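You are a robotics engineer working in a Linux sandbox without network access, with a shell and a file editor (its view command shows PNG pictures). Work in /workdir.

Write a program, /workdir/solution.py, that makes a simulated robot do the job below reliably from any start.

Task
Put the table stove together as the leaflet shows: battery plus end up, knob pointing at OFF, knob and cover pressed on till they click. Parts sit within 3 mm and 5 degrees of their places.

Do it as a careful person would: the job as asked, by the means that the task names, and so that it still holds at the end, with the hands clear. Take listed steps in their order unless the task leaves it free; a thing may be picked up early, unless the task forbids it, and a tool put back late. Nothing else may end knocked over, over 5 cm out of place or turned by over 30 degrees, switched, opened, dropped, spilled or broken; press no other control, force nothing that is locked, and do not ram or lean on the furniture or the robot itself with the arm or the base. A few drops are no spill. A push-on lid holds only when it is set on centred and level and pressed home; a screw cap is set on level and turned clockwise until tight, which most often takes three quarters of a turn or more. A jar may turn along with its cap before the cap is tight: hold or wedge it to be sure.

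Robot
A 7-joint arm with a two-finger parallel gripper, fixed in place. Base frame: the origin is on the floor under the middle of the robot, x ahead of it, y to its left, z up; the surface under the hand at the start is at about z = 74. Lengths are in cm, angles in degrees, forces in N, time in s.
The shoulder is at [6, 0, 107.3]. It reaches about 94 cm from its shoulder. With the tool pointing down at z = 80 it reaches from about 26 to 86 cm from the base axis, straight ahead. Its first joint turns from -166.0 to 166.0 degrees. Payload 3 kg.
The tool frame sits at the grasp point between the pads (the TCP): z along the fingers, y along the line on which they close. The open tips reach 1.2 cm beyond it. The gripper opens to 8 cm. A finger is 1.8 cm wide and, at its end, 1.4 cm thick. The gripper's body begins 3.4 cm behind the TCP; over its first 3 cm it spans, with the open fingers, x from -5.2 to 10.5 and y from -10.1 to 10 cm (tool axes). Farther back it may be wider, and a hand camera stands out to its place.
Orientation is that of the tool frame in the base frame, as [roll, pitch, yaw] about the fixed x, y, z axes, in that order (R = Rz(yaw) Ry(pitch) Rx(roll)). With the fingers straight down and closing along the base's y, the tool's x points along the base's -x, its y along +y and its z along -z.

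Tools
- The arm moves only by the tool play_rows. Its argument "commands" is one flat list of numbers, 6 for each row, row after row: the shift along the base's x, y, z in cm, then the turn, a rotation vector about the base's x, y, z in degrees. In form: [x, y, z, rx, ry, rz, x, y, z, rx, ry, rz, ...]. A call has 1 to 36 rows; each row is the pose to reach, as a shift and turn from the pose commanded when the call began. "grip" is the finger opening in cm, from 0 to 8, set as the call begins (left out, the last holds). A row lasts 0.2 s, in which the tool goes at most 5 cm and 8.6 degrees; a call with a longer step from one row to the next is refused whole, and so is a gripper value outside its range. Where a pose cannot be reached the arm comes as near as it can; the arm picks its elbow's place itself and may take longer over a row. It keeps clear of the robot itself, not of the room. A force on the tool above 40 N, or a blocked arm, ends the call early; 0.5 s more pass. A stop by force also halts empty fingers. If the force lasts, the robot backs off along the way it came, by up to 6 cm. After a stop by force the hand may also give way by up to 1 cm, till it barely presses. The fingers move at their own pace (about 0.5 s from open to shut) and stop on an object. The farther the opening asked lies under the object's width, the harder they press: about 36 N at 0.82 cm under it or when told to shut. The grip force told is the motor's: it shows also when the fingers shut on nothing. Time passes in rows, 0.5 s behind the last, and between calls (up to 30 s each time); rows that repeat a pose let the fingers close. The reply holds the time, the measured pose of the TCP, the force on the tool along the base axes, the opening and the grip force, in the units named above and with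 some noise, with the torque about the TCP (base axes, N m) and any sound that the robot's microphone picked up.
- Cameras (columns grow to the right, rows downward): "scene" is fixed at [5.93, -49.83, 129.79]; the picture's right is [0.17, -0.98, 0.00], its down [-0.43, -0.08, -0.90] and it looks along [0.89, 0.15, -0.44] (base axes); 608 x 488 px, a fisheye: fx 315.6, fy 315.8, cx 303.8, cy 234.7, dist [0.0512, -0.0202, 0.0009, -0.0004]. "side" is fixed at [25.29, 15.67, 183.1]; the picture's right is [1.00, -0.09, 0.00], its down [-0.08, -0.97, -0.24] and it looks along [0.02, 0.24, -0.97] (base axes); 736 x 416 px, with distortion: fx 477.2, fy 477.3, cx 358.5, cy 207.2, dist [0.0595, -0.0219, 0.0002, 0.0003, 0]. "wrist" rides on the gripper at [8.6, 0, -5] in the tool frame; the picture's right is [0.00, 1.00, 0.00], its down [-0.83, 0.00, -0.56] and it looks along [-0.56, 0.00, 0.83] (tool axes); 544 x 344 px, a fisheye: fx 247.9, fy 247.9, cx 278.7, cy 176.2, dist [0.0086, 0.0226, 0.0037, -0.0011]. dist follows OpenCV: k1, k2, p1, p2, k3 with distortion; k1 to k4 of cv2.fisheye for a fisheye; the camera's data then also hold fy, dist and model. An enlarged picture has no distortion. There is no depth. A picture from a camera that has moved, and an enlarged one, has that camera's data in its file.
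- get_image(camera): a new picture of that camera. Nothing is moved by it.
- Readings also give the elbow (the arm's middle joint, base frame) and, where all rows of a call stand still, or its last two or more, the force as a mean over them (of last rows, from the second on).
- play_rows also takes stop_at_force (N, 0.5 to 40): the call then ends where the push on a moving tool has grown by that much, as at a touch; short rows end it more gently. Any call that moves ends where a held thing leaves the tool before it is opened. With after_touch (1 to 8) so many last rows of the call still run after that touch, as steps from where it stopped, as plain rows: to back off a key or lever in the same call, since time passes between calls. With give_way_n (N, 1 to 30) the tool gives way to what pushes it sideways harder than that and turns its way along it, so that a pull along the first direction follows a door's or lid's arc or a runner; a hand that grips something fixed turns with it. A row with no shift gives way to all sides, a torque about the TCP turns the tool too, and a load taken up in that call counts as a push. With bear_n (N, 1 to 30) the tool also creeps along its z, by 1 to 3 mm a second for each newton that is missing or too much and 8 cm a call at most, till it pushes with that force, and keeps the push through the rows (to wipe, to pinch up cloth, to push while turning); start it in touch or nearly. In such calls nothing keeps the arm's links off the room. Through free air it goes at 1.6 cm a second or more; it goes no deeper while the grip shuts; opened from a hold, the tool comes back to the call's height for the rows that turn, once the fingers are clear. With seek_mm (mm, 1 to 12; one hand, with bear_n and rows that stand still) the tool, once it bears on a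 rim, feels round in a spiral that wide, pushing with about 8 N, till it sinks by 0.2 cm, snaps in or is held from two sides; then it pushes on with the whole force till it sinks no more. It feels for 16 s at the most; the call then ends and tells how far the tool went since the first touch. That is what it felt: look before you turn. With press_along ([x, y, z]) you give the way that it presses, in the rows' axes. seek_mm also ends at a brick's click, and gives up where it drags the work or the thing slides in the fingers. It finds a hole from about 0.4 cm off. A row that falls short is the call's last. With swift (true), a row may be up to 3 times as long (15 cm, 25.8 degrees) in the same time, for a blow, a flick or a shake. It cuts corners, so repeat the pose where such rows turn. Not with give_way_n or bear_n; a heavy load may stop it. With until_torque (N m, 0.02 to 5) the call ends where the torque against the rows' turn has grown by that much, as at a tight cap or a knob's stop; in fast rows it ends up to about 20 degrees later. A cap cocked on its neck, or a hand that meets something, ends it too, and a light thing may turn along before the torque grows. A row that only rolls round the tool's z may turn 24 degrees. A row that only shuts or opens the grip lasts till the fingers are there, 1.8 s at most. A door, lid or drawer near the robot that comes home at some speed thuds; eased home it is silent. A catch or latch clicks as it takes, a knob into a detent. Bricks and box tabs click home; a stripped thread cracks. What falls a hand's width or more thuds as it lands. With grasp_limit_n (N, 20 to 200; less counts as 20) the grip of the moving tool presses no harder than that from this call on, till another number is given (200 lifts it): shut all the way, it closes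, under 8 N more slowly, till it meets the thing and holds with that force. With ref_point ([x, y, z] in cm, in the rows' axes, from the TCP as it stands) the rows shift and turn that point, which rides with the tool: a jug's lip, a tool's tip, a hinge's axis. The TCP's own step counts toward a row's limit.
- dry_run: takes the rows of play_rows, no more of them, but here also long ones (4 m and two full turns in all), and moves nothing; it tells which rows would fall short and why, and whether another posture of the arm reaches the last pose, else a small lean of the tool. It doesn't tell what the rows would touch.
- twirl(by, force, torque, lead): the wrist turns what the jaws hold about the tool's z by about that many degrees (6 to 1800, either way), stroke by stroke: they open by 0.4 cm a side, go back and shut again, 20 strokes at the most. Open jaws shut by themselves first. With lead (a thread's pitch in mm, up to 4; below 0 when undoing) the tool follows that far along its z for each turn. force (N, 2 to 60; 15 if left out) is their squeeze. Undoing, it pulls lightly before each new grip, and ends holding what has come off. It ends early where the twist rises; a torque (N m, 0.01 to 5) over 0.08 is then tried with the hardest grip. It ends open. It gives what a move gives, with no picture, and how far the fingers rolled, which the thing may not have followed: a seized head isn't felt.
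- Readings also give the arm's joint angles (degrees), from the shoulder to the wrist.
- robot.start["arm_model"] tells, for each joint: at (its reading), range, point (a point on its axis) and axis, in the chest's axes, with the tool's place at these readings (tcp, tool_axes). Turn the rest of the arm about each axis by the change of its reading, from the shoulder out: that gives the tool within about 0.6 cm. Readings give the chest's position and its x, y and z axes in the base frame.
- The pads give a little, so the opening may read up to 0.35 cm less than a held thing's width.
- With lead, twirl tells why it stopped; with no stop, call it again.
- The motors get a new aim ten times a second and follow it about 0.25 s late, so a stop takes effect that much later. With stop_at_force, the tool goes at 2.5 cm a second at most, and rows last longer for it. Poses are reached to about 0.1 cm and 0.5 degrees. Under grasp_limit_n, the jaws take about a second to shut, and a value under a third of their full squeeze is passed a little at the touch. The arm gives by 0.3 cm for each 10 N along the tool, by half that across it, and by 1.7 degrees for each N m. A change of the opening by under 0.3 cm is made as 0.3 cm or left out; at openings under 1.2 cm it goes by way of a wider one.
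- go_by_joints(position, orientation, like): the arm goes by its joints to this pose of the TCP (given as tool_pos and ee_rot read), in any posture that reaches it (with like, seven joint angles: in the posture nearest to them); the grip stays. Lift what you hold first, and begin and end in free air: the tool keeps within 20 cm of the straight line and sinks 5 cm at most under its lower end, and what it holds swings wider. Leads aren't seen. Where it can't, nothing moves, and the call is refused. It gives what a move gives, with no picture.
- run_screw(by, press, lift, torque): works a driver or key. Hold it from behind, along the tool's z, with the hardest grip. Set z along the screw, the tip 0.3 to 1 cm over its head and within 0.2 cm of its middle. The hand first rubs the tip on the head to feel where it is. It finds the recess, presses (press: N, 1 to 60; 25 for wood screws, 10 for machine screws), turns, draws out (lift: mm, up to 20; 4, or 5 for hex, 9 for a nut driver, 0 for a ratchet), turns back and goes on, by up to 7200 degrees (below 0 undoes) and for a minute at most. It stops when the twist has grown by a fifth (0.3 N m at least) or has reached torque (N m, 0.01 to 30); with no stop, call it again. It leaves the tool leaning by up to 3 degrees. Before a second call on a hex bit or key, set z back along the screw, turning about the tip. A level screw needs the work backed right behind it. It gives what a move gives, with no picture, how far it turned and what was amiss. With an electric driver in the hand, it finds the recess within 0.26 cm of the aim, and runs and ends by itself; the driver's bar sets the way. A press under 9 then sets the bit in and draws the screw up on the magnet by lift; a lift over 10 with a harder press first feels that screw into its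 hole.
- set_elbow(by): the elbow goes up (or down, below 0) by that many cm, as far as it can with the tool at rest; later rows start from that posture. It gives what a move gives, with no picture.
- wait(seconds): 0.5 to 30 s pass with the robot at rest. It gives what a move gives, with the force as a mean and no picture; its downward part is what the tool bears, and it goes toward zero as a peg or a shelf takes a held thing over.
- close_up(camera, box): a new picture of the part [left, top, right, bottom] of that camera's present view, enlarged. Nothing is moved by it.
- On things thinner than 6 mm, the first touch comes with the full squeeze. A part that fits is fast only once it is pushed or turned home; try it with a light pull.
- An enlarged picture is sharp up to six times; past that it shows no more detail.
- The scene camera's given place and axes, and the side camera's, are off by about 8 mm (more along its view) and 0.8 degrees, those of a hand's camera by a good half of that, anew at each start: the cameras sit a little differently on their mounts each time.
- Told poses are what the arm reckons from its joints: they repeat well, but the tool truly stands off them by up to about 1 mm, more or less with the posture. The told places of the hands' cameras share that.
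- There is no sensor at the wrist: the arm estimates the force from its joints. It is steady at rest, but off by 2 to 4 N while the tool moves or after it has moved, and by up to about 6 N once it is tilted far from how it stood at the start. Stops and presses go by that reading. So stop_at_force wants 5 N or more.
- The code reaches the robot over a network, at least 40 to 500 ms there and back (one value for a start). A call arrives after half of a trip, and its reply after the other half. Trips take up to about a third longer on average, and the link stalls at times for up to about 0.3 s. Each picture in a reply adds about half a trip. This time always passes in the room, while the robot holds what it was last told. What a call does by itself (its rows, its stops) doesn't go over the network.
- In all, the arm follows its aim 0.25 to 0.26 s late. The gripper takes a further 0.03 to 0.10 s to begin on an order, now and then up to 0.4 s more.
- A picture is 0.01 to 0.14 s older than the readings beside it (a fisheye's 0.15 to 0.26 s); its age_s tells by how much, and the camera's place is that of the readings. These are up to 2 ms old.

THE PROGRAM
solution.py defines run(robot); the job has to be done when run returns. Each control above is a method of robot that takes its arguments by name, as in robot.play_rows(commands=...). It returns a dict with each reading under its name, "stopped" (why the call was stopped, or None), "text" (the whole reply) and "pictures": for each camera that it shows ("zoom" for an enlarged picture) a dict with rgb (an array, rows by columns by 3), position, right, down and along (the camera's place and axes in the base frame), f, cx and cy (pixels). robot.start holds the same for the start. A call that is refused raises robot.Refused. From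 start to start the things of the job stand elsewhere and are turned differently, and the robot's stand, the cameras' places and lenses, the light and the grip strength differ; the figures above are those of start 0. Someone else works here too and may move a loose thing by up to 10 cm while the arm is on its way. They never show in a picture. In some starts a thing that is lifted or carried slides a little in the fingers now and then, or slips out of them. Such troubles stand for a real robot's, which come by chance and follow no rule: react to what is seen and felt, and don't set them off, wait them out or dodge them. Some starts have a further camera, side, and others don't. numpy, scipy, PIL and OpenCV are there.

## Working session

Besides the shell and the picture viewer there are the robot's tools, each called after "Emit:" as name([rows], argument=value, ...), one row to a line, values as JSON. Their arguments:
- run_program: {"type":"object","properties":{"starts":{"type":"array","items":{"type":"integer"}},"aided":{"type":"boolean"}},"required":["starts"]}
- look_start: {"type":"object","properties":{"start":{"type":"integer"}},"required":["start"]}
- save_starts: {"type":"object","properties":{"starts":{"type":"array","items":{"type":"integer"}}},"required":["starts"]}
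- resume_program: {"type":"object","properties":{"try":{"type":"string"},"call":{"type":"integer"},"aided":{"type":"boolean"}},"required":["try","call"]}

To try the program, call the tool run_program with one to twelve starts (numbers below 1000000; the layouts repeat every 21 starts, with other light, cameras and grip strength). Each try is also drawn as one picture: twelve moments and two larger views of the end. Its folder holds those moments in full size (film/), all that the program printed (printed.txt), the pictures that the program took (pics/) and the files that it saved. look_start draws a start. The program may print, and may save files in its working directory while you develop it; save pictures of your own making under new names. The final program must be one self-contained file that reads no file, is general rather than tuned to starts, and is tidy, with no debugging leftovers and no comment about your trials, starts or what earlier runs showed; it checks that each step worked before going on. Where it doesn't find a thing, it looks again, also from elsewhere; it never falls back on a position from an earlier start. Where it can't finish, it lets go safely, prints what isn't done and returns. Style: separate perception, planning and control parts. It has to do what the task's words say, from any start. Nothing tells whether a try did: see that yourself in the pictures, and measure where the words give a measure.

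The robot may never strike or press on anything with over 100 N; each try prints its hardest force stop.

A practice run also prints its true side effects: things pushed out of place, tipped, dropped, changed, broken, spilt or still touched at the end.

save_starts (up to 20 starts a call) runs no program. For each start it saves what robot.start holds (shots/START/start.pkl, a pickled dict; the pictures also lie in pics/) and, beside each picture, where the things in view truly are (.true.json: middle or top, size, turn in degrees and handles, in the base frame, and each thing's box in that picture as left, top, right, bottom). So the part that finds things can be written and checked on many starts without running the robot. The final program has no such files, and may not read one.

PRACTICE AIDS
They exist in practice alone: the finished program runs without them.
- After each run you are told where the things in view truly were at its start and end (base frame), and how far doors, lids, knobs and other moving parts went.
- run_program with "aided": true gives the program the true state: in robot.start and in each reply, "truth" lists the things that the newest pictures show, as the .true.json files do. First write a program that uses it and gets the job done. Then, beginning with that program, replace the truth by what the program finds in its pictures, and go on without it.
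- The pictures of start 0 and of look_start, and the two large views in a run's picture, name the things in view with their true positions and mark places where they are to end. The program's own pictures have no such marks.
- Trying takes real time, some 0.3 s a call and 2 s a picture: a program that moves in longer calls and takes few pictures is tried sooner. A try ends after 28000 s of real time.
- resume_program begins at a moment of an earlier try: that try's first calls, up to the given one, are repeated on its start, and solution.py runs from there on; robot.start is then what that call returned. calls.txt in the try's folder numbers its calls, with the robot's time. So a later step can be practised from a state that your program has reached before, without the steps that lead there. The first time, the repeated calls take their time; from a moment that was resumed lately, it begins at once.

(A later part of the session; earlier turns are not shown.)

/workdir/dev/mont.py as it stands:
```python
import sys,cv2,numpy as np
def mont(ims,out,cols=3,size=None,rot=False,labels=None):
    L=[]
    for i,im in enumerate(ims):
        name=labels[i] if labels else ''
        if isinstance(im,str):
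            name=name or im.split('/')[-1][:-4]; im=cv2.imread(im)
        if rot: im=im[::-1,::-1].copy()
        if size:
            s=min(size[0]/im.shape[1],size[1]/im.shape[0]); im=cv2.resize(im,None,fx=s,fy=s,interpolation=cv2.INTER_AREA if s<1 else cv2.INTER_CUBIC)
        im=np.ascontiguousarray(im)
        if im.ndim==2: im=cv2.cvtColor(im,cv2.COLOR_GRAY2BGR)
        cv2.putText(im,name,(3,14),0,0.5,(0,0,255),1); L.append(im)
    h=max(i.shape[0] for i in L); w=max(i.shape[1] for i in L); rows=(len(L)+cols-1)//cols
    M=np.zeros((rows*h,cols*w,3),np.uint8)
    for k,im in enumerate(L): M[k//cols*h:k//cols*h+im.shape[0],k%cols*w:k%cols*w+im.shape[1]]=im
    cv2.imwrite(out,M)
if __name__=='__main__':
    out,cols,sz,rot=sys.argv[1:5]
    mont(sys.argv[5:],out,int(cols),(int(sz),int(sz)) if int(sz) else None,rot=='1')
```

```bash
cd /workdir && sed -n '9,200p' runs/014_start0/trace.txt | cut -c1-175 | sed "s/'stop_at_force'/sf/" | head -42; ls runs/014_start0/ov; python dev/mont.py tmp/a.png 5 330 1 $(ls runs/014_start0/ov/* | sed -n 2,11p)
```

```text
  T survey 45.6s
  G igniter cost 0.0 w 1.18 open 3.0 roll -89 pitch -0 (0.4s)
 > 40 t=66 n=22  [40.38 20.41 84.94] F [-1.1 -0.8  0.3] w 8.0 0.0 {"joints allow a turn about the tool's z of": [210.0, -110.0]}
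 > 41 t=67 n=4  [40.36 20.43 84.95] F [-1.2 -0.7  0.5] w 8.0 0.0 {"joints allow a turn about the tool's z of": [210.0, -110.0]}
 > 42 t=69 n=4 {'grip': 2.98} [40.36 20.43 84.95] F [-1.2 -0.8  0.5] w 2.96 0.1 {"joints allow a turn about the tool's z of": [210.0, -110.0]}
  L 44 igniter 0.48 moved(tool) [-0.48 -0.11 -0.  ] [0.  0.  9.7] err [0.14 0.19 0.05] yaw 52.0 tilt 0 0.0
 > 45 t=75 n=20 {sf: 8} [40.19 20.89 76.97] F [-0.1 -0.9 -0.9] w 2.96 0.0 {"joints allow a turn about the tool's z of": [250.0, -180.0]}
 > 47 t=77 n=2  [40.24 20.9  76.92] F [-0.2 -0.3 -1.1] w 2.96 0.1 {"joints allow a turn about the tool's z of": [250.0, -180.0]}
  L 50 igniter 0.45 moved(tool) [ 0.09 -0.02  0.  ] [ 0. -0. -0.] err [0.18 0.12 0.05] yaw 52.0 tilt 0 0.0
 > 51 t=81 n=4 {'grip': 0} [40.24 20.9  76.92] F [ 0.  -0.4 -1. ] w 1.12 36.0 {"joints allow a turn about the tool's z of": [250.0, -180.0]}
  L 53 igniter 0.06 moved(tool) [ 0.01 -0.01  0.07] [0.3 0.8 0. ] err [-0.02  0.03 -0.12] yaw 52.0 tilt 1 0.8
 > 54 t=85 n=9  [40.23 20.9  79.9 ] F [ 0.1 -0.9 -0.3] w 1.12 35.7 {"joints allow a turn about the tool's z of": [250.0, -180.0]}
  L 56 igniter 0.16 moved(tool) [-1.19 -0.07 -0.25] [  1.3 -12.4   3.3] err [-0.27  0.7   0.16] yaw 52.0 tilt 1 11.7
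 > 57 t=90 n=16  [30.27 44.45 86.33] F [ 0.3 -0.3  0.3] w 1.12 35.9 {"joints allow a turn about the tool's z of": [180.0, -190.0]}
  L 59 igniter 0.11 moved(tool) [-0.03 -0.02  0.04] [0.3 0.2 0.5] err [ 0.12  0.79 -0.07] yaw 27.0 tilt 12 0.3
  L 62 stove 0.53 moved(tool) [-0.12  0.19 -0.11] [-0.1  0.   0.2] err [ 0.25  0.09 -0.25] yaw -52.0 tilt 0 0.0
 > 63 t=95 n=8 {sf: 8} [30.13 44.52 83.89] F [-0.7  0.1 -1.3] w 1.12 36.4 {"joints allow a turn about the tool's z of": [180.0, -220.0]}
 > 65 t=97 n=2  [30.13 44.52 83.89] F [-0.7  0.1 -1.3] w 1.12 35.8 {"joints allow a turn about the tool's z of": [180.0, -220.0]}
 > 67 t=99 n=2  [30.11 44.62 83.87] F [-1.1 -0.7 -1. ] w 1.12 36.0 {"joints allow a turn about the tool's z of": [180.0, -220.0]}
 > 68 t=103 n=16 {sf: 7} [30.18 44.53 82.35] F [-1.6 -1.5  1.2] w 1.12 36.3 {'stopped': "stopped in row 15: the force on the tool changed by as much as was asked;
   gap [ 0.03 -0.03  0.25]
 > 69 t=104 n=4 {'grip': 2.08} [30.16 44.6  82.36] F [-1.1 -0.6  0.9] w 2.08 0.0 {"joints allow a turn about the tool's z of": [180.0, -220.0]}
 > 70 t=107 n=12  [30.16 44.57 90.33] F [ 0.1 -0.4  0. ] w 2.08 0.1 {"joints allow a turn about the tool's z of": [170.0, -190.0]}
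  L 72 igniter 0.13 moved(tool) [0.14 0.1  0.64] [ 0.2 -0.2  0.1] err [-0.75  1.85  0.8 ] yaw -8.0 tilt 90 0.2
  G flame probe cost 4.0 w 0.6 open 2.4 roll -16 pitch -0 (2.1s)
 > 73 t=115 n=17  [63.86 32.6  86.98] F [ 0. -1. -1.] w 2.08 0.1 {"joints allow a turn about the tool's z of": [160.0, -220.0]}
 > 74 t=116 n=4 {'grip': 2.4} [63.86 32.59 86.98] F [-0.1 -1.  -1. ] w 2.4 0.0 {"joints allow a turn about the tool's z of": [160.0, -220.0]}
  L 76 flame probe 0.76 moved(tool) [-0.32  0.23  0.01] [ 0.  -0.1 11.9] err [ 0.33 -0.18 -0.01] yaw -123.0 tilt 0 0.0
 > 77 t=122 n=20 {sf: 8} [63.91 32.98 78.95] F [-1.1 -0.6  0.7] w 2.4 0.1 {"joints allow a turn about the tool's z of": [150.0, -230.0]}
 > 79 t=124 n=2  [63.91 32.98 78.96] F [-1.1 -0.6  0.8] w 2.4 0.1 {"joints allow a turn about the tool's z of": [150.0, -230.0]}
 > 81 t=126 n=2  [63.93 32.89 78.97] F [-0.7  0.2  0.8] w 2.4 0.0 {"joints allow a turn about the tool's z of": [150.0, -230.0]}
  L 85 flame probe 0.47 moved(tool) [ 0.04 -0.02 -0.  ] [ 0.   0.  -0.1] err [ 0.31 -0.22 -0.01] yaw -123.0 tilt 0 0.0
 > 86 t=130 n=4 {'grip': 0} [63.93 32.89 78.98] F [-0.6  0.1  1.3] w 0.48 35.8 {"joints allow a turn about the tool's z of": [150.0, -230.0]}
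  L 88 flame probe 0.29 moved(tool) [ 1.15 -0.14 -0.96] [ 1.4  7.6 -3.8] err [-0.56 -0.53  0.93] yaw -123.0 tilt 1 7.7
 > 89 t=134 n=9  [63.96 32.93 82.01] F [-1.1 -0.7 -0.6] w 0.48 36.5 {"joints allow a turn about the tool's z of": [150.0, -230.0]}
  L 93 flame probe 0.39 moved(tool) [-1.16 -0.06  0.98] [ 0.1 -9.  -3.2] err [ 0.16 -0.1   0.  ] yaw -123.0 tilt 1 2.6
 > 94 t=141 n=18  [32.3  42.52 88.46] F [-0.2 -0.9  0.1] w 0.48 36.0 {"joints allow a turn about the tool's z of": [170.0, -190.0]}
  L 96 flame probe 0.49 moved(tool) [-0.23 -0.04  0.3 ] [ 0.3  3.3 -3. ] err [ 0.28  0.32 -0.36] yaw -81.0 tilt 3 3.1
  L 99 stove 0.84 moved(tool) [-0.03  0.06  0.01] [-0.   0.1 -0.1] err [ 0.21  0.14 -0.25] yaw -52.0 tilt 0 0.1
 > 100 t=146 n=8 {sf: 8} [32.13 42.07 86.26] F [-0.4  0.3  0.4] w 0.48 36.2 {"joints allow a turn about the tool's z of": [170.0, -190.0]}
 > 102 t=148 n=2  [32.13 42.07 86.26] F [-0.3  0.3  0.5] w 0.48 36.0 {"joints allow a turn about the tool's z of": [170.0, -190.0]}
 > 104 t=150 n=2  [32.14 41.97 86.22] F [-0.1 -0.2  0.2] w 0.48 35.8 {"joints allow a turn about the tool's z of": [170.0, -190.0]}
005_0.jpg
044_0.jpg
050_0.jpg
053_0.jpg
056_0.jpg
059_0.jpg
062_0.jpg
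062_1.jpg
072_0.jpg
076_0.jpg
085_0.jpg
088_0.jpg
093_0.jpg
096_0.jpg
099_0.jpg
099_1.jpg
109_0.jpg
113_0.jpg
120_0.jpg
123_0.jpg
128_0.jpg
131_0.jpg
134_0.jpg
134_1.jpg
```

View /workdir/tmp/a.png

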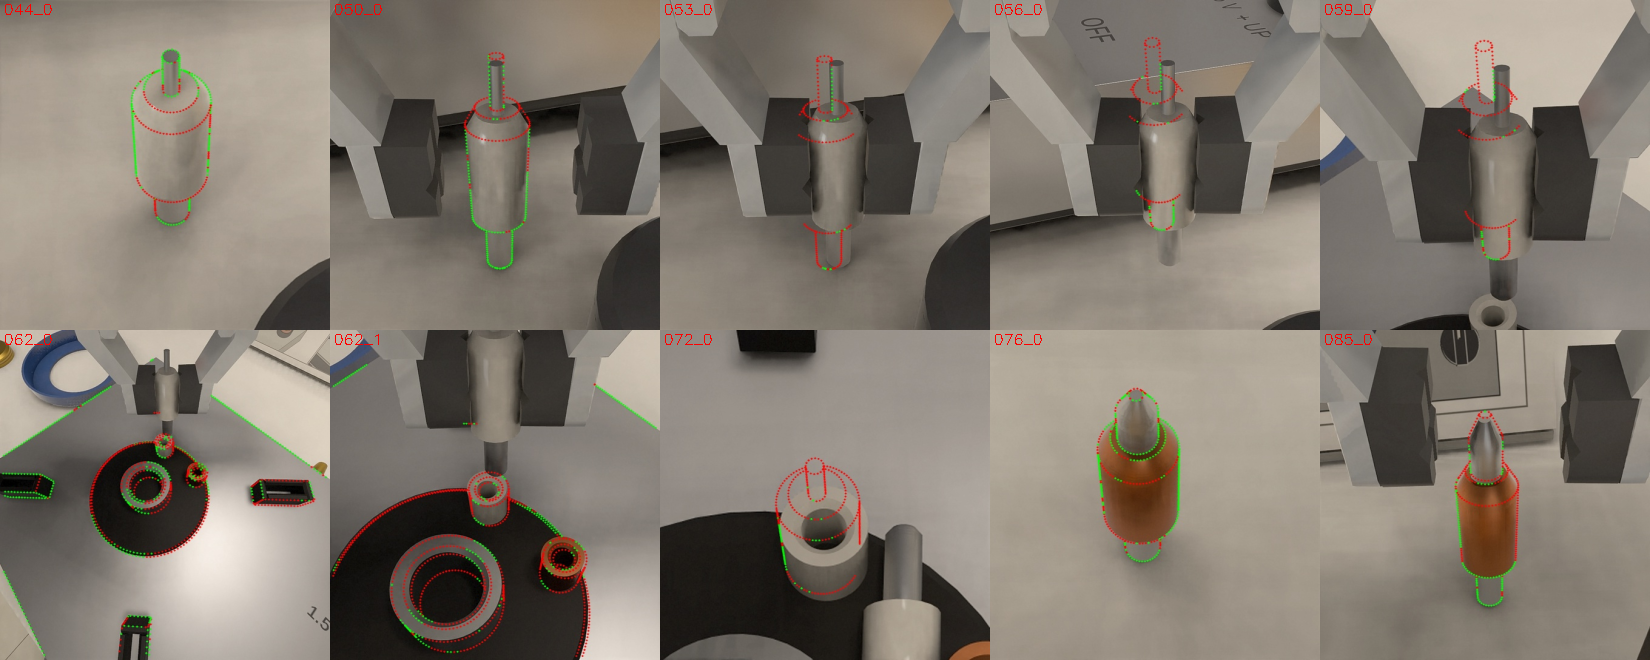

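```bash
cd /workdir && ls dev dev/src runs && wc -l dev/src/*.py && cat dev/src/00_head.py dev/src/10_geometry.py dev/src/20_models.py
```

```text
dev:
__pycache__
all.sh
build.sh
data.py
fit_parts.py
fit_parts2.py
fit_stove.py
fitlib.py
mont.py
src
t.py
t_cal.py
t_col.py
t_hunt.py
t_leaf.py
t_pad.py
t_tab.py
truth.py
util.py
x_collect.py
x_debug.py
xlib.py

dev/src:
00_head.py
10_geometry.py
20_models.py
30_vision.py
40_search.py
45_camera.py
50_kinematics.py
55_steps.py
60_planner.py
70_arm.py
80_scout.py
90_job.py

runs:
003_start1
004_start0
005_start0
006_start0
007_start0
008_start0
009_start1
010_start0
011_start22
011_start23
011_start24
011_start25
011_start26
011_start27
011_start28
011_start29
011_start30
011_start31
012_start32
012_start33
012_start34
012_start35
012_start36
012_start37
012_start38
012_start39
012_start40
012_start41
013_start0
014_start0
   16 dev/src/00_head.py
  269 dev/src/10_geometry.py
  112 dev/src/20_models.py
  173 dev/src/30_vision.py
  234 dev/src/40_search.py
   80 dev/src/45_camera.py
   73 dev/src/50_kinematics.py
   78 dev/src/55_steps.py
  152 dev/src/60_planner.py
   69 dev/src/70_arm.py
   79 dev/src/80_scout.py
   75 dev/src/90_job.py
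 1410 total
"""Puts the table stove together as its leaflet shows.

Lengths are in cm, angles in degrees and forces in N. The parts of the program are: geometry
and the shapes of the things, perception (the hand camera alone), planning, control, and the job.
"""

from dataclasses import dataclass, field
from functools import cached_property, lru_cache

import cv2
import numpy as np
from numpy.linalg import norm
from scipy.spatial import KDTree
from scipy.spatial.transform import Rotation


# ======================================================================================
# Geometry: frames (4 x 4 matrices) and solids
# ======================================================================================

X, Y, Z = np.eye(3)


def frame(place=(0, 0, 0), turn=(0, 0, 0)):
    """A frame from its origin and a rotation vector in degrees."""
    pose = np.eye(4)
    pose[:3, :3] = cv2.Rodrigues(np.radians(np.asarray(turn, float)))[0]
    pose[:3, 3] = place
    return pose


def inverse(pose):
    back = np.eye(4)
    back[:3, :3] = pose[:3, :3].T
    back[:3, 3] = -pose[:3, :3].T @ pose[:3, 3]
    return back


def apply(pose, points):
    return np.asarray(points, float) @ pose[:3, :3].T + pose[:3, 3]


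def shifted(pose, shift):
    return frame(shift) @ pose


def turn_between(start, end):
    """The rotation vector in degrees, about the base axes, from one frame to another."""
    return Rotation.from_matrix(end[:3, :3] @ start[:3, :3].T).as_rotvec(degrees=True)


def blend(start, end, share):
    pose = frame(turn=turn_between(start, end) * share) @ start
    pose[:3, 3] = start[:3, 3] + (end[:3, 3] - start[:3, 3]) * share
    return pose


def is_near(pose, other, distance, angle):
    return norm(pose[:3, 3] - other[:3, 3]) < distance and norm(turn_between(pose, other)) < angle


def raised(pose, height):
    return shifted(pose, Z * height)


def unit(vectors):
    return vectors / (norm(vectors, axis=-1, keepdims=True) + 1e-12)


def wrap(angle):
    return (angle + 180.0) % 360.0 - 180.0


def bearing(vector):
    return np.degrees(np.arctan2(vector[1], vector[0]))


def heading_vector(angle):
    return np.array([np.cos(np.radians(angle)), np.sin(np.radians(angle)), 0.0])


def lean_of(pose):
    """The angle between a frame's z axis and the vertical."""
    return np.degrees(np.arccos(np.clip(pose[2, 2], -1, 1)))


def spaced(start, end, step):
    """Points spread evenly over a segment, leaving out its ends."""
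    count = max(1, int(round(norm(end - start) / step)))
    return start + (np.arange(count)[:, None] + 0.5) / count * (end - start)


def lattice(*axes):
    return np.stack(np.meshgrid(*axes, indexing="ij"), -1).reshape(-1, len(axes))


def span(reach, step):
    """Values from -reach to reach that include zero."""
    count = int(np.ceil(reach / step - 1e-9))
    return np.arange(-count, count + 1) * step


def thinned(rows, count):
    return rows[np.linspace(0, len(rows) - 1, count).astype(int)]


def circle(radius, height, step):
    angles = np.linspace(0, 2 * np.pi, max(6, int(2 * np.pi * radius / step)), endpoint=False)
    radial = np.stack([np.cos(angles), np.sin(angles), 0 * angles], 1)
    return radial * radius + Z * height, radial


class Lathe:
    """A solid of revolution, given by its counter-clockwise (radius, height) outline."""

    def __init__(self, outline, at=(0, 0, 0)):
        self.corners = np.array(outline, float)
        self.at = np.array(at, float)
        self.sides = np.roll(self.corners, -1, 0) - self.corners
        self.normals = unit(self.sides[:, ::-1] * (1, -1))

    def edges(self, eye, step):
        """Points and tangents on the creases and on the silhouette, as seen from eye."""
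        eye = eye - self.at
        points, tangents = [], []
        for i, (radius, height) in enumerate(self.corners):
            before, after = self.normals[i - 1], self.normals[i]
            if radius == 0:
                continue
            ring, radial = circle(radius, height, step)
            if before @ after > 0.88:
                sight = np.stack([((eye - ring) * radial).sum(1), eye[2] - ring[:, 2]], 1)
                rim = (sight @ before) * (sight @ after) < 0
                ring, radial = ring[rim], radial[rim]
            points.append(ring)
            tangents.append(radial[:, [1, 0, 2]] * (-1, 1, 0))
            needed = after @ (radius, height - eye[2])
            offered = after[0] * norm(eye[:2])
            if abs(needed) < abs(offered):
                for sign in (-1, 1):
                    out = heading_vector(bearing(eye) + sign * np.degrees(np.arccos(needed / offered)))
                    start = out * radius + Z * height
                    along = out * self.sides[i, 0] + Z * self.sides[i, 1]
                    points.append(spaced(start, start + along, step))
                    tangents.append(np.tile(unit(along), (len(points[-1]), 1)))
        return np.vstack(points) + self.at, np.vstack(tangents)

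    def hides(self, points, eye):
        """Which of the points this solid hides from eye."""
        start, ray = points - self.at, unit(eye - points)
        (x, y, z), (dx, dy, dz) = start.T[:, :, None], ray.T[:, :, None]
        across, up = self.normals.T
        rest = (self.normals * self.corners).sum(1) - up * z
        a = across ** 2 * (dx * dx + dy * dy) - (up * dz) ** 2 + 1e-12
        b = across ** 2 * (x * dx + y * dy) + rest * up * dz
        square = b * b - a * (across ** 2 * (x * x + y * y) - rest ** 2)
        hidden = np.zeros(len(points), bool)
        for sign in (-1, 1):
            way = (sign * np.sqrt(np.maximum(square, 0)) - b) / a
            dr = np.hypot(x + way * dx, y + way * dy) - self.corners[:, 0]
            dh = z + way * dz - self.corners[:, 1]
            share = (dr * self.sides[:, 0] + dh * self.sides[:, 1]) / (self.sides ** 2).sum(1)
            on_face = (abs(dr * across + dh * up) < 1e-4) & (share >= 0) & (share <= 1)
            hidden |= (on_face & (way > 0.02)).any(1)
        return hidden

    def skin(self, step):
        rings = [self.corners] + [spaced(c, c + s, step) for c, s in zip(self.corners, self.sides)
                                  if norm(s) > step]
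        return np.vstack([circle(r, h, step)[0] for r, h in np.vstack(rings) if r > 0]) + self.at


class Wires:
    """Straight lines, each given by its two ends."""

    def __init__(self, ends):
        self.ends = np.array(ends, float)

    def edges(self, eye, step):
        points = [spaced(a, b, step) for a, b in self.ends]
        return np.vstack(points), np.repeat(unit(self.ends[:, 1] - self.ends[:, 0]), [len(p) for p in points], 0)

    def hides(self, points, eye):
        return np.zeros(len(points), bool)

    def skin(self, step):
        return self.edges(None, step)[0]


class Prism(Wires):
    """An (x, z) outline, star-shaped about its first corner, extruded over a range of y."""

    def __init__(self, outline, depth, pose=np.eye(4)):
        count = len(outline)
        self.corners = apply(pose, [(x, y, z) for y in depth for x, z in outline])
        lines, faces = [], []
        for i in range(count):
            j = (i + 1) % count
            lines += [(i, j), (i + count, j + count), (i, i + count)]
            faces += [(i, j, j + count), (i, j + count, i + count)]
            if 0 < i < count - 1:
                faces += [(0, i, j), (count, i + count, j + count)]
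        super().__init__(self.corners[np.array(lines)])
        self.faces = self.corners[np.array(faces)]

    def hides(self, points, eye):
        faces = self.faces - eye
        shares = (points - eye) @ np.linalg.inv(faces[abs(np.linalg.det(faces)) > 1e-9])
        behind = (shares.sum(2) - 1) * norm(points - eye, axis=1) > 0.02
        return (behind & (shares.min(2) >= 0)).any(0)

    def skin(self, step):
        points = [self.corners, self.edges(None, step)[0]]
        for a, b, c in self.faces:
            for start in spaced(a, b, step):
                points.append(spaced(start, start + (c - b) * norm(start - a) / norm(b - a), step))
        return np.vstack(points)


def block(x, y, z, pose=np.eye(4)):
    return Prism([(x[0], z[0]), (x[1], z[0]), (x[1], z[1]), (x[0], z[1])], y, pose)


class Shape:
    """Some solids in a common frame; those listed as plain hide things but show no edges."""

    def __init__(self, name, colour, solids, plain=()):
        self.name, self.colour = name, colour
        self.solids, self.plain = list(solids), list(plain)

    def hides(self, points, eye):
        hidden = np.zeros(len(points), bool)
        for solid in self.solids + self.plain:
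            hidden[~hidden] = solid.hides(points[~hidden], eye)
        return hidden

    def edges(self, eye, step):
        """Points and tangents of the edges that can be seen from eye."""
        points, tangents = (np.vstack(part) for part in zip(*(solid.edges(eye, step) for solid in self.solids)))
        seen = ~self.hides(points, eye)
        return points[seen], tangents[seen]

    @lru_cache(maxsize=None)
    def sketch(self, eye):
        """A few edge points, their tangents and a few points of the face, for a quick search."""
        eye, face = np.array(eye), self.skin(self.reach / 5)
        points, tangents = self.edges(eye, self.reach / 20)
        return thinned(points, 90), thinned(tangents, 90), thinned(face[~self.hides(face, eye)], 23)

    @lru_cache(maxsize=None)
    def skin(self, step):
        return np.vstack([solid.skin(step) for solid in self.solids + self.plain])

    @cached_property
    def middle(self):
        return (self.skin(2.0).min(0) + self.skin(2.0).max(0)) / 2

    @cached_property
    def reach(self):
        """The radius of a ball about the middle that holds the shape."""
        return norm(self.skin(2.0) - self.middle, axis=1).max()


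@dataclass(eq=False)
class Thing:
    """A shape at a pose."""

    shape: Shape
    pose: np.ndarray

    @property
    def middle(self):
        return apply(self.pose, self.shape.middle)

    def skin(self, step):
        return apply(self.pose, self.shape.skin(step))

    def hides(self, points, eye):
        hidden = norm(np.cross(unit(points - eye), self.middle - eye), axis=1) < 1.1 * self.shape.reach
        if hidden.any():
            back = inverse(self.pose)
            hidden[hidden] = self.shape.hides(apply(back, points[hidden]), apply(back, eye))
        return hidden


# ======================================================================================
# The shapes of the things and of the hand
# ======================================================================================

TABLE = 74.0
PLATE = 5.0
BOARD = 1.0
SPARK_SOCKET, PROBE_SOCKET = (-1.763, 3.315, 0), (1.763, 3.315, 0)
WELL, STEM = (14.72, 5.81, 0), (14.72, -5.81, 0)
SLOTS = [frame(turn=Z * angle) @ frame(X * 9.62, Z * 180) for angle in (45, 135, 225, 315)]
HOLDERS = [frame((-4.815, y, BOARD)) for y in (-7.5, -2.5, 2.5, 7.5)]


def socket(outer, mouth, bore, floor, top, at=(0, 0, 0)):
    return Lathe([(bore, floor), (outer, floor), (outer, top), (mouth, top), (bore, top - mouth + bore)], at)


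def slot(height, pose):
    return block((-1.66, 1.66), (-0.7, 0.7), (0, height), pose)


def turned(*outline):
    return [Lathe(outline)]


def leaflet_shape():
    sheet = frame((0, -9.7, 0.4), X * 59)
    columns, rows = np.linspace(-20.1, 20.1, 5), np.linspace(0.8, 27.1, 4)
    lines = [((x, rows[0], 0), (x, rows[-1], 0)) for x in (-21, *columns, 21)]
    lines += [((-20.1, y, 0), (20.1, y, 0)) for y in (0, *rows)]
    easel = Prism([(-9.65, 0), (9.65, 0), (6.1, 26.5), (-9.65, 0.4)], (-21, 21), frame(turn=Z * 90))
    return Shape("leaflet", "white", [Wires(apply(sheet, lines))], [easel])


# The stove's frame lies on its plate under the burner, x towards the knob, y the way of OFF.
BURNER_BASE = Shape("burner base", "black", [
    Lathe([(0, 0), (4.6, 0), (4.6, 0.15), (4.4, 0.4), (0, 0.4)]),
    socket(1.7, 1.33, 1.14, 0.4, 2.0),
])
STOVE = Shape("stove", "grey", [
    block((-11.5, 18.5), (-11, 11), (-4.2, 0)),
    *BURNER_BASE.solids,
    socket(0.68, 0.475, 0.345, 0.4, 1.8, SPARK_SOCKET),
    socket(0.68, 0.475, 0.345, 0.4, 1.8, PROBE_SOCKET),
    Lathe([(1.72, 0), (2.1, 0), (2.1, 1.28), (2.026, 1.405), (1.856, 1.405), (1.72, 1.21)], WELL),
    Lathe([(0, 0), (0.9, 0), (0.9, 0.19), (0.3, 0.19), (0.3, 1.14), (0.2, 1.295), (0, 1.295)], STEM),
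    *(slot(1.58, pose) for pose in SLOTS),
], [block((7.1, 8.5), (11, 13.6), (-3, -1))])
STAND = Shape("parts stand", "wood", [
    block((-7.5, 7.5), (-10, 10), (0, BOARD)),
    socket(0.876, 0.5, 0.36, BOARD, 2.26, (5.23, -6, 0)),
    socket(0.876, 0.5, 0.36, BOARD, 2.26, (5.23, 0, 0)),
    socket(1.1, 0.74, 0.6, BOARD, 1.85, (5.23, 6, 0)),
    *(slot(1.4, pose) for pose in HOLDERS),
])
LEAFLET = leaflet_shape()

IGNITER = Shape("igniter", "white", turned(
    (0, 0), (0.2, 0), (0.3, 0.105), (0.3, 1.42), (0.59, 1.42), (0.59, 3.42), (0.4, 3.7), (0.12, 3.7),
    (0.12, 4.5), (0, 4.5)))
PROBE = Shape("flame probe", "copper", turned(
    (0, 0), (0.2, 0), (0.3, 0.105), (0.3, 1.42), (0.6, 1.42), (0.6, 3.37), (0.4, 3.7), (0.3, 3.7),
    (0.3, 4.38), (0.1, 4.8), (0, 4.8)))
HEAD = Shape("burner head", "grey", turned(
    (0, 0), (0.94, 0), (1.075, 0.125), (1.075, 1.6), (1.8, 1.6), (2.7, 2.095), (2.7, 3.4), (1.4, 3.4),
    (1.4, 4.45), (1.25, 4.6), (0.72, 4.6), (0.596, 4.477), (0.596, 3.4), (0, 3.4)))
PAN = Shape("drip pan", "blue", turned(
    (4.73, 0), (7.0, 0), (7.445, 0.6), (7.445, 2), (7.14, 2), (7.14, 0.6), (7.04, 0.3), (4.69, 0.3)))
RING = Shape("flame ring", "brass", turned((1.46, 0.15), (1.6, 0), (2.9, 0), (2.9, 1.0), (2.6, 1.3), (1.46, 1.3)))
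CAP = Shape("centre cap", "brass", turned(
    (0, 0), (0.45, 0), (0.525, 0.08), (0.525, 1.19), (1.2, 1.19), (1.2, 2.07), (0.6, 2.3), (0, 2.35)))
FIN = Shape("support fin", "black", [Prism(
    [(1.2, 5.7), (5.36, 6.67), (5.36, 7.4), (-0.665, 7.4), (-1.2, 6.83), (-1.2, 0), (1.2, 0)], (-0.245, 0.245))])
BATTERY = Shape("battery", "red", turned(
    (0, 0), (1.55, 0), (1.65, 0.1), (1.65, 5.9), (1.55, 6.0), (0.45, 6.0), (0.45, 6.15), (0, 6.15)))
COVER = Shape("battery cover", "black", turned((0, 0), (2.5, 0), (2.5, 2.7), (2.3, 2.9), (0, 2.9)))
KNOB = Shape("knob", "black", [
    Lathe([(0, 0), (2, 0), (2, 1.2), (0, 1.2)]),
    block((-1.88, 1.88), (-0.47, 0.47), (1.2, 2.78)),
    block((0.4, 1.71), (-0.167, 0.167), (2.78, 2.84)),
])


def hand_boxes(opening):
    """Boxes round the hand as (x, y, z) ranges in the tool's frame, the two fingertips first."""
    half = opening / 2
    fingers = [((-0.9, 0.9), (half, half + 1.45), (-0.7, 1.2)), ((-1.1, 1.1), (half + 0.3, half + 2.65), (-3.4, -0.7))]
    return np.array([(x, sorted(np.multiply(y, side)), z) for x, y, z in fingers for side in (1, -1)] + [
        ((-2.1, 2.1), (-10.2, 10.2), (-5.0, -3.4)),
        ((-3.2, 3.2), (-11.5, 11.5), (-15, -5.0)),
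        ((-5.3, 0), (-1.7, 1.7), (-9, -4.9)),
        ((7.2, 10.8), (-2.2, 2.2), (-9, -4.6)),
        ((0, 8), (-2.2, 2.2), (-11, -7)),
        ((-5, 5), (-5, 5), (-22, -10.5)),
    ])


@lru_cache(maxsize=64)
def hand_shape(opening):
    return Shape("hand", "grey", [block(*(box + (-0.06, 0.06))) for box in hand_boxes(opening)[:5]])


def pad_shape(opening):
    """The sharp edges of the finger pads."""
    near, far, upper, lower = 0.88, -0.88, -0.56, 0.985
    lines = np.array([
        ((near, 0, upper), (near, 0.95, upper)), ((near, 0.05, lower), (near, 0.97, lower)),
        ((near, 0.97, upper), (near, 1.0, lower)), ((far, 0.1, upper), (far, 0.85, upper)),
        ((near, 0.87, upper), (far, 0.87, upper))]) + Y * opening / 2
    return Shape("pads", "black", [Wires(lines), Wires(lines * (1, -1, 1))])
```

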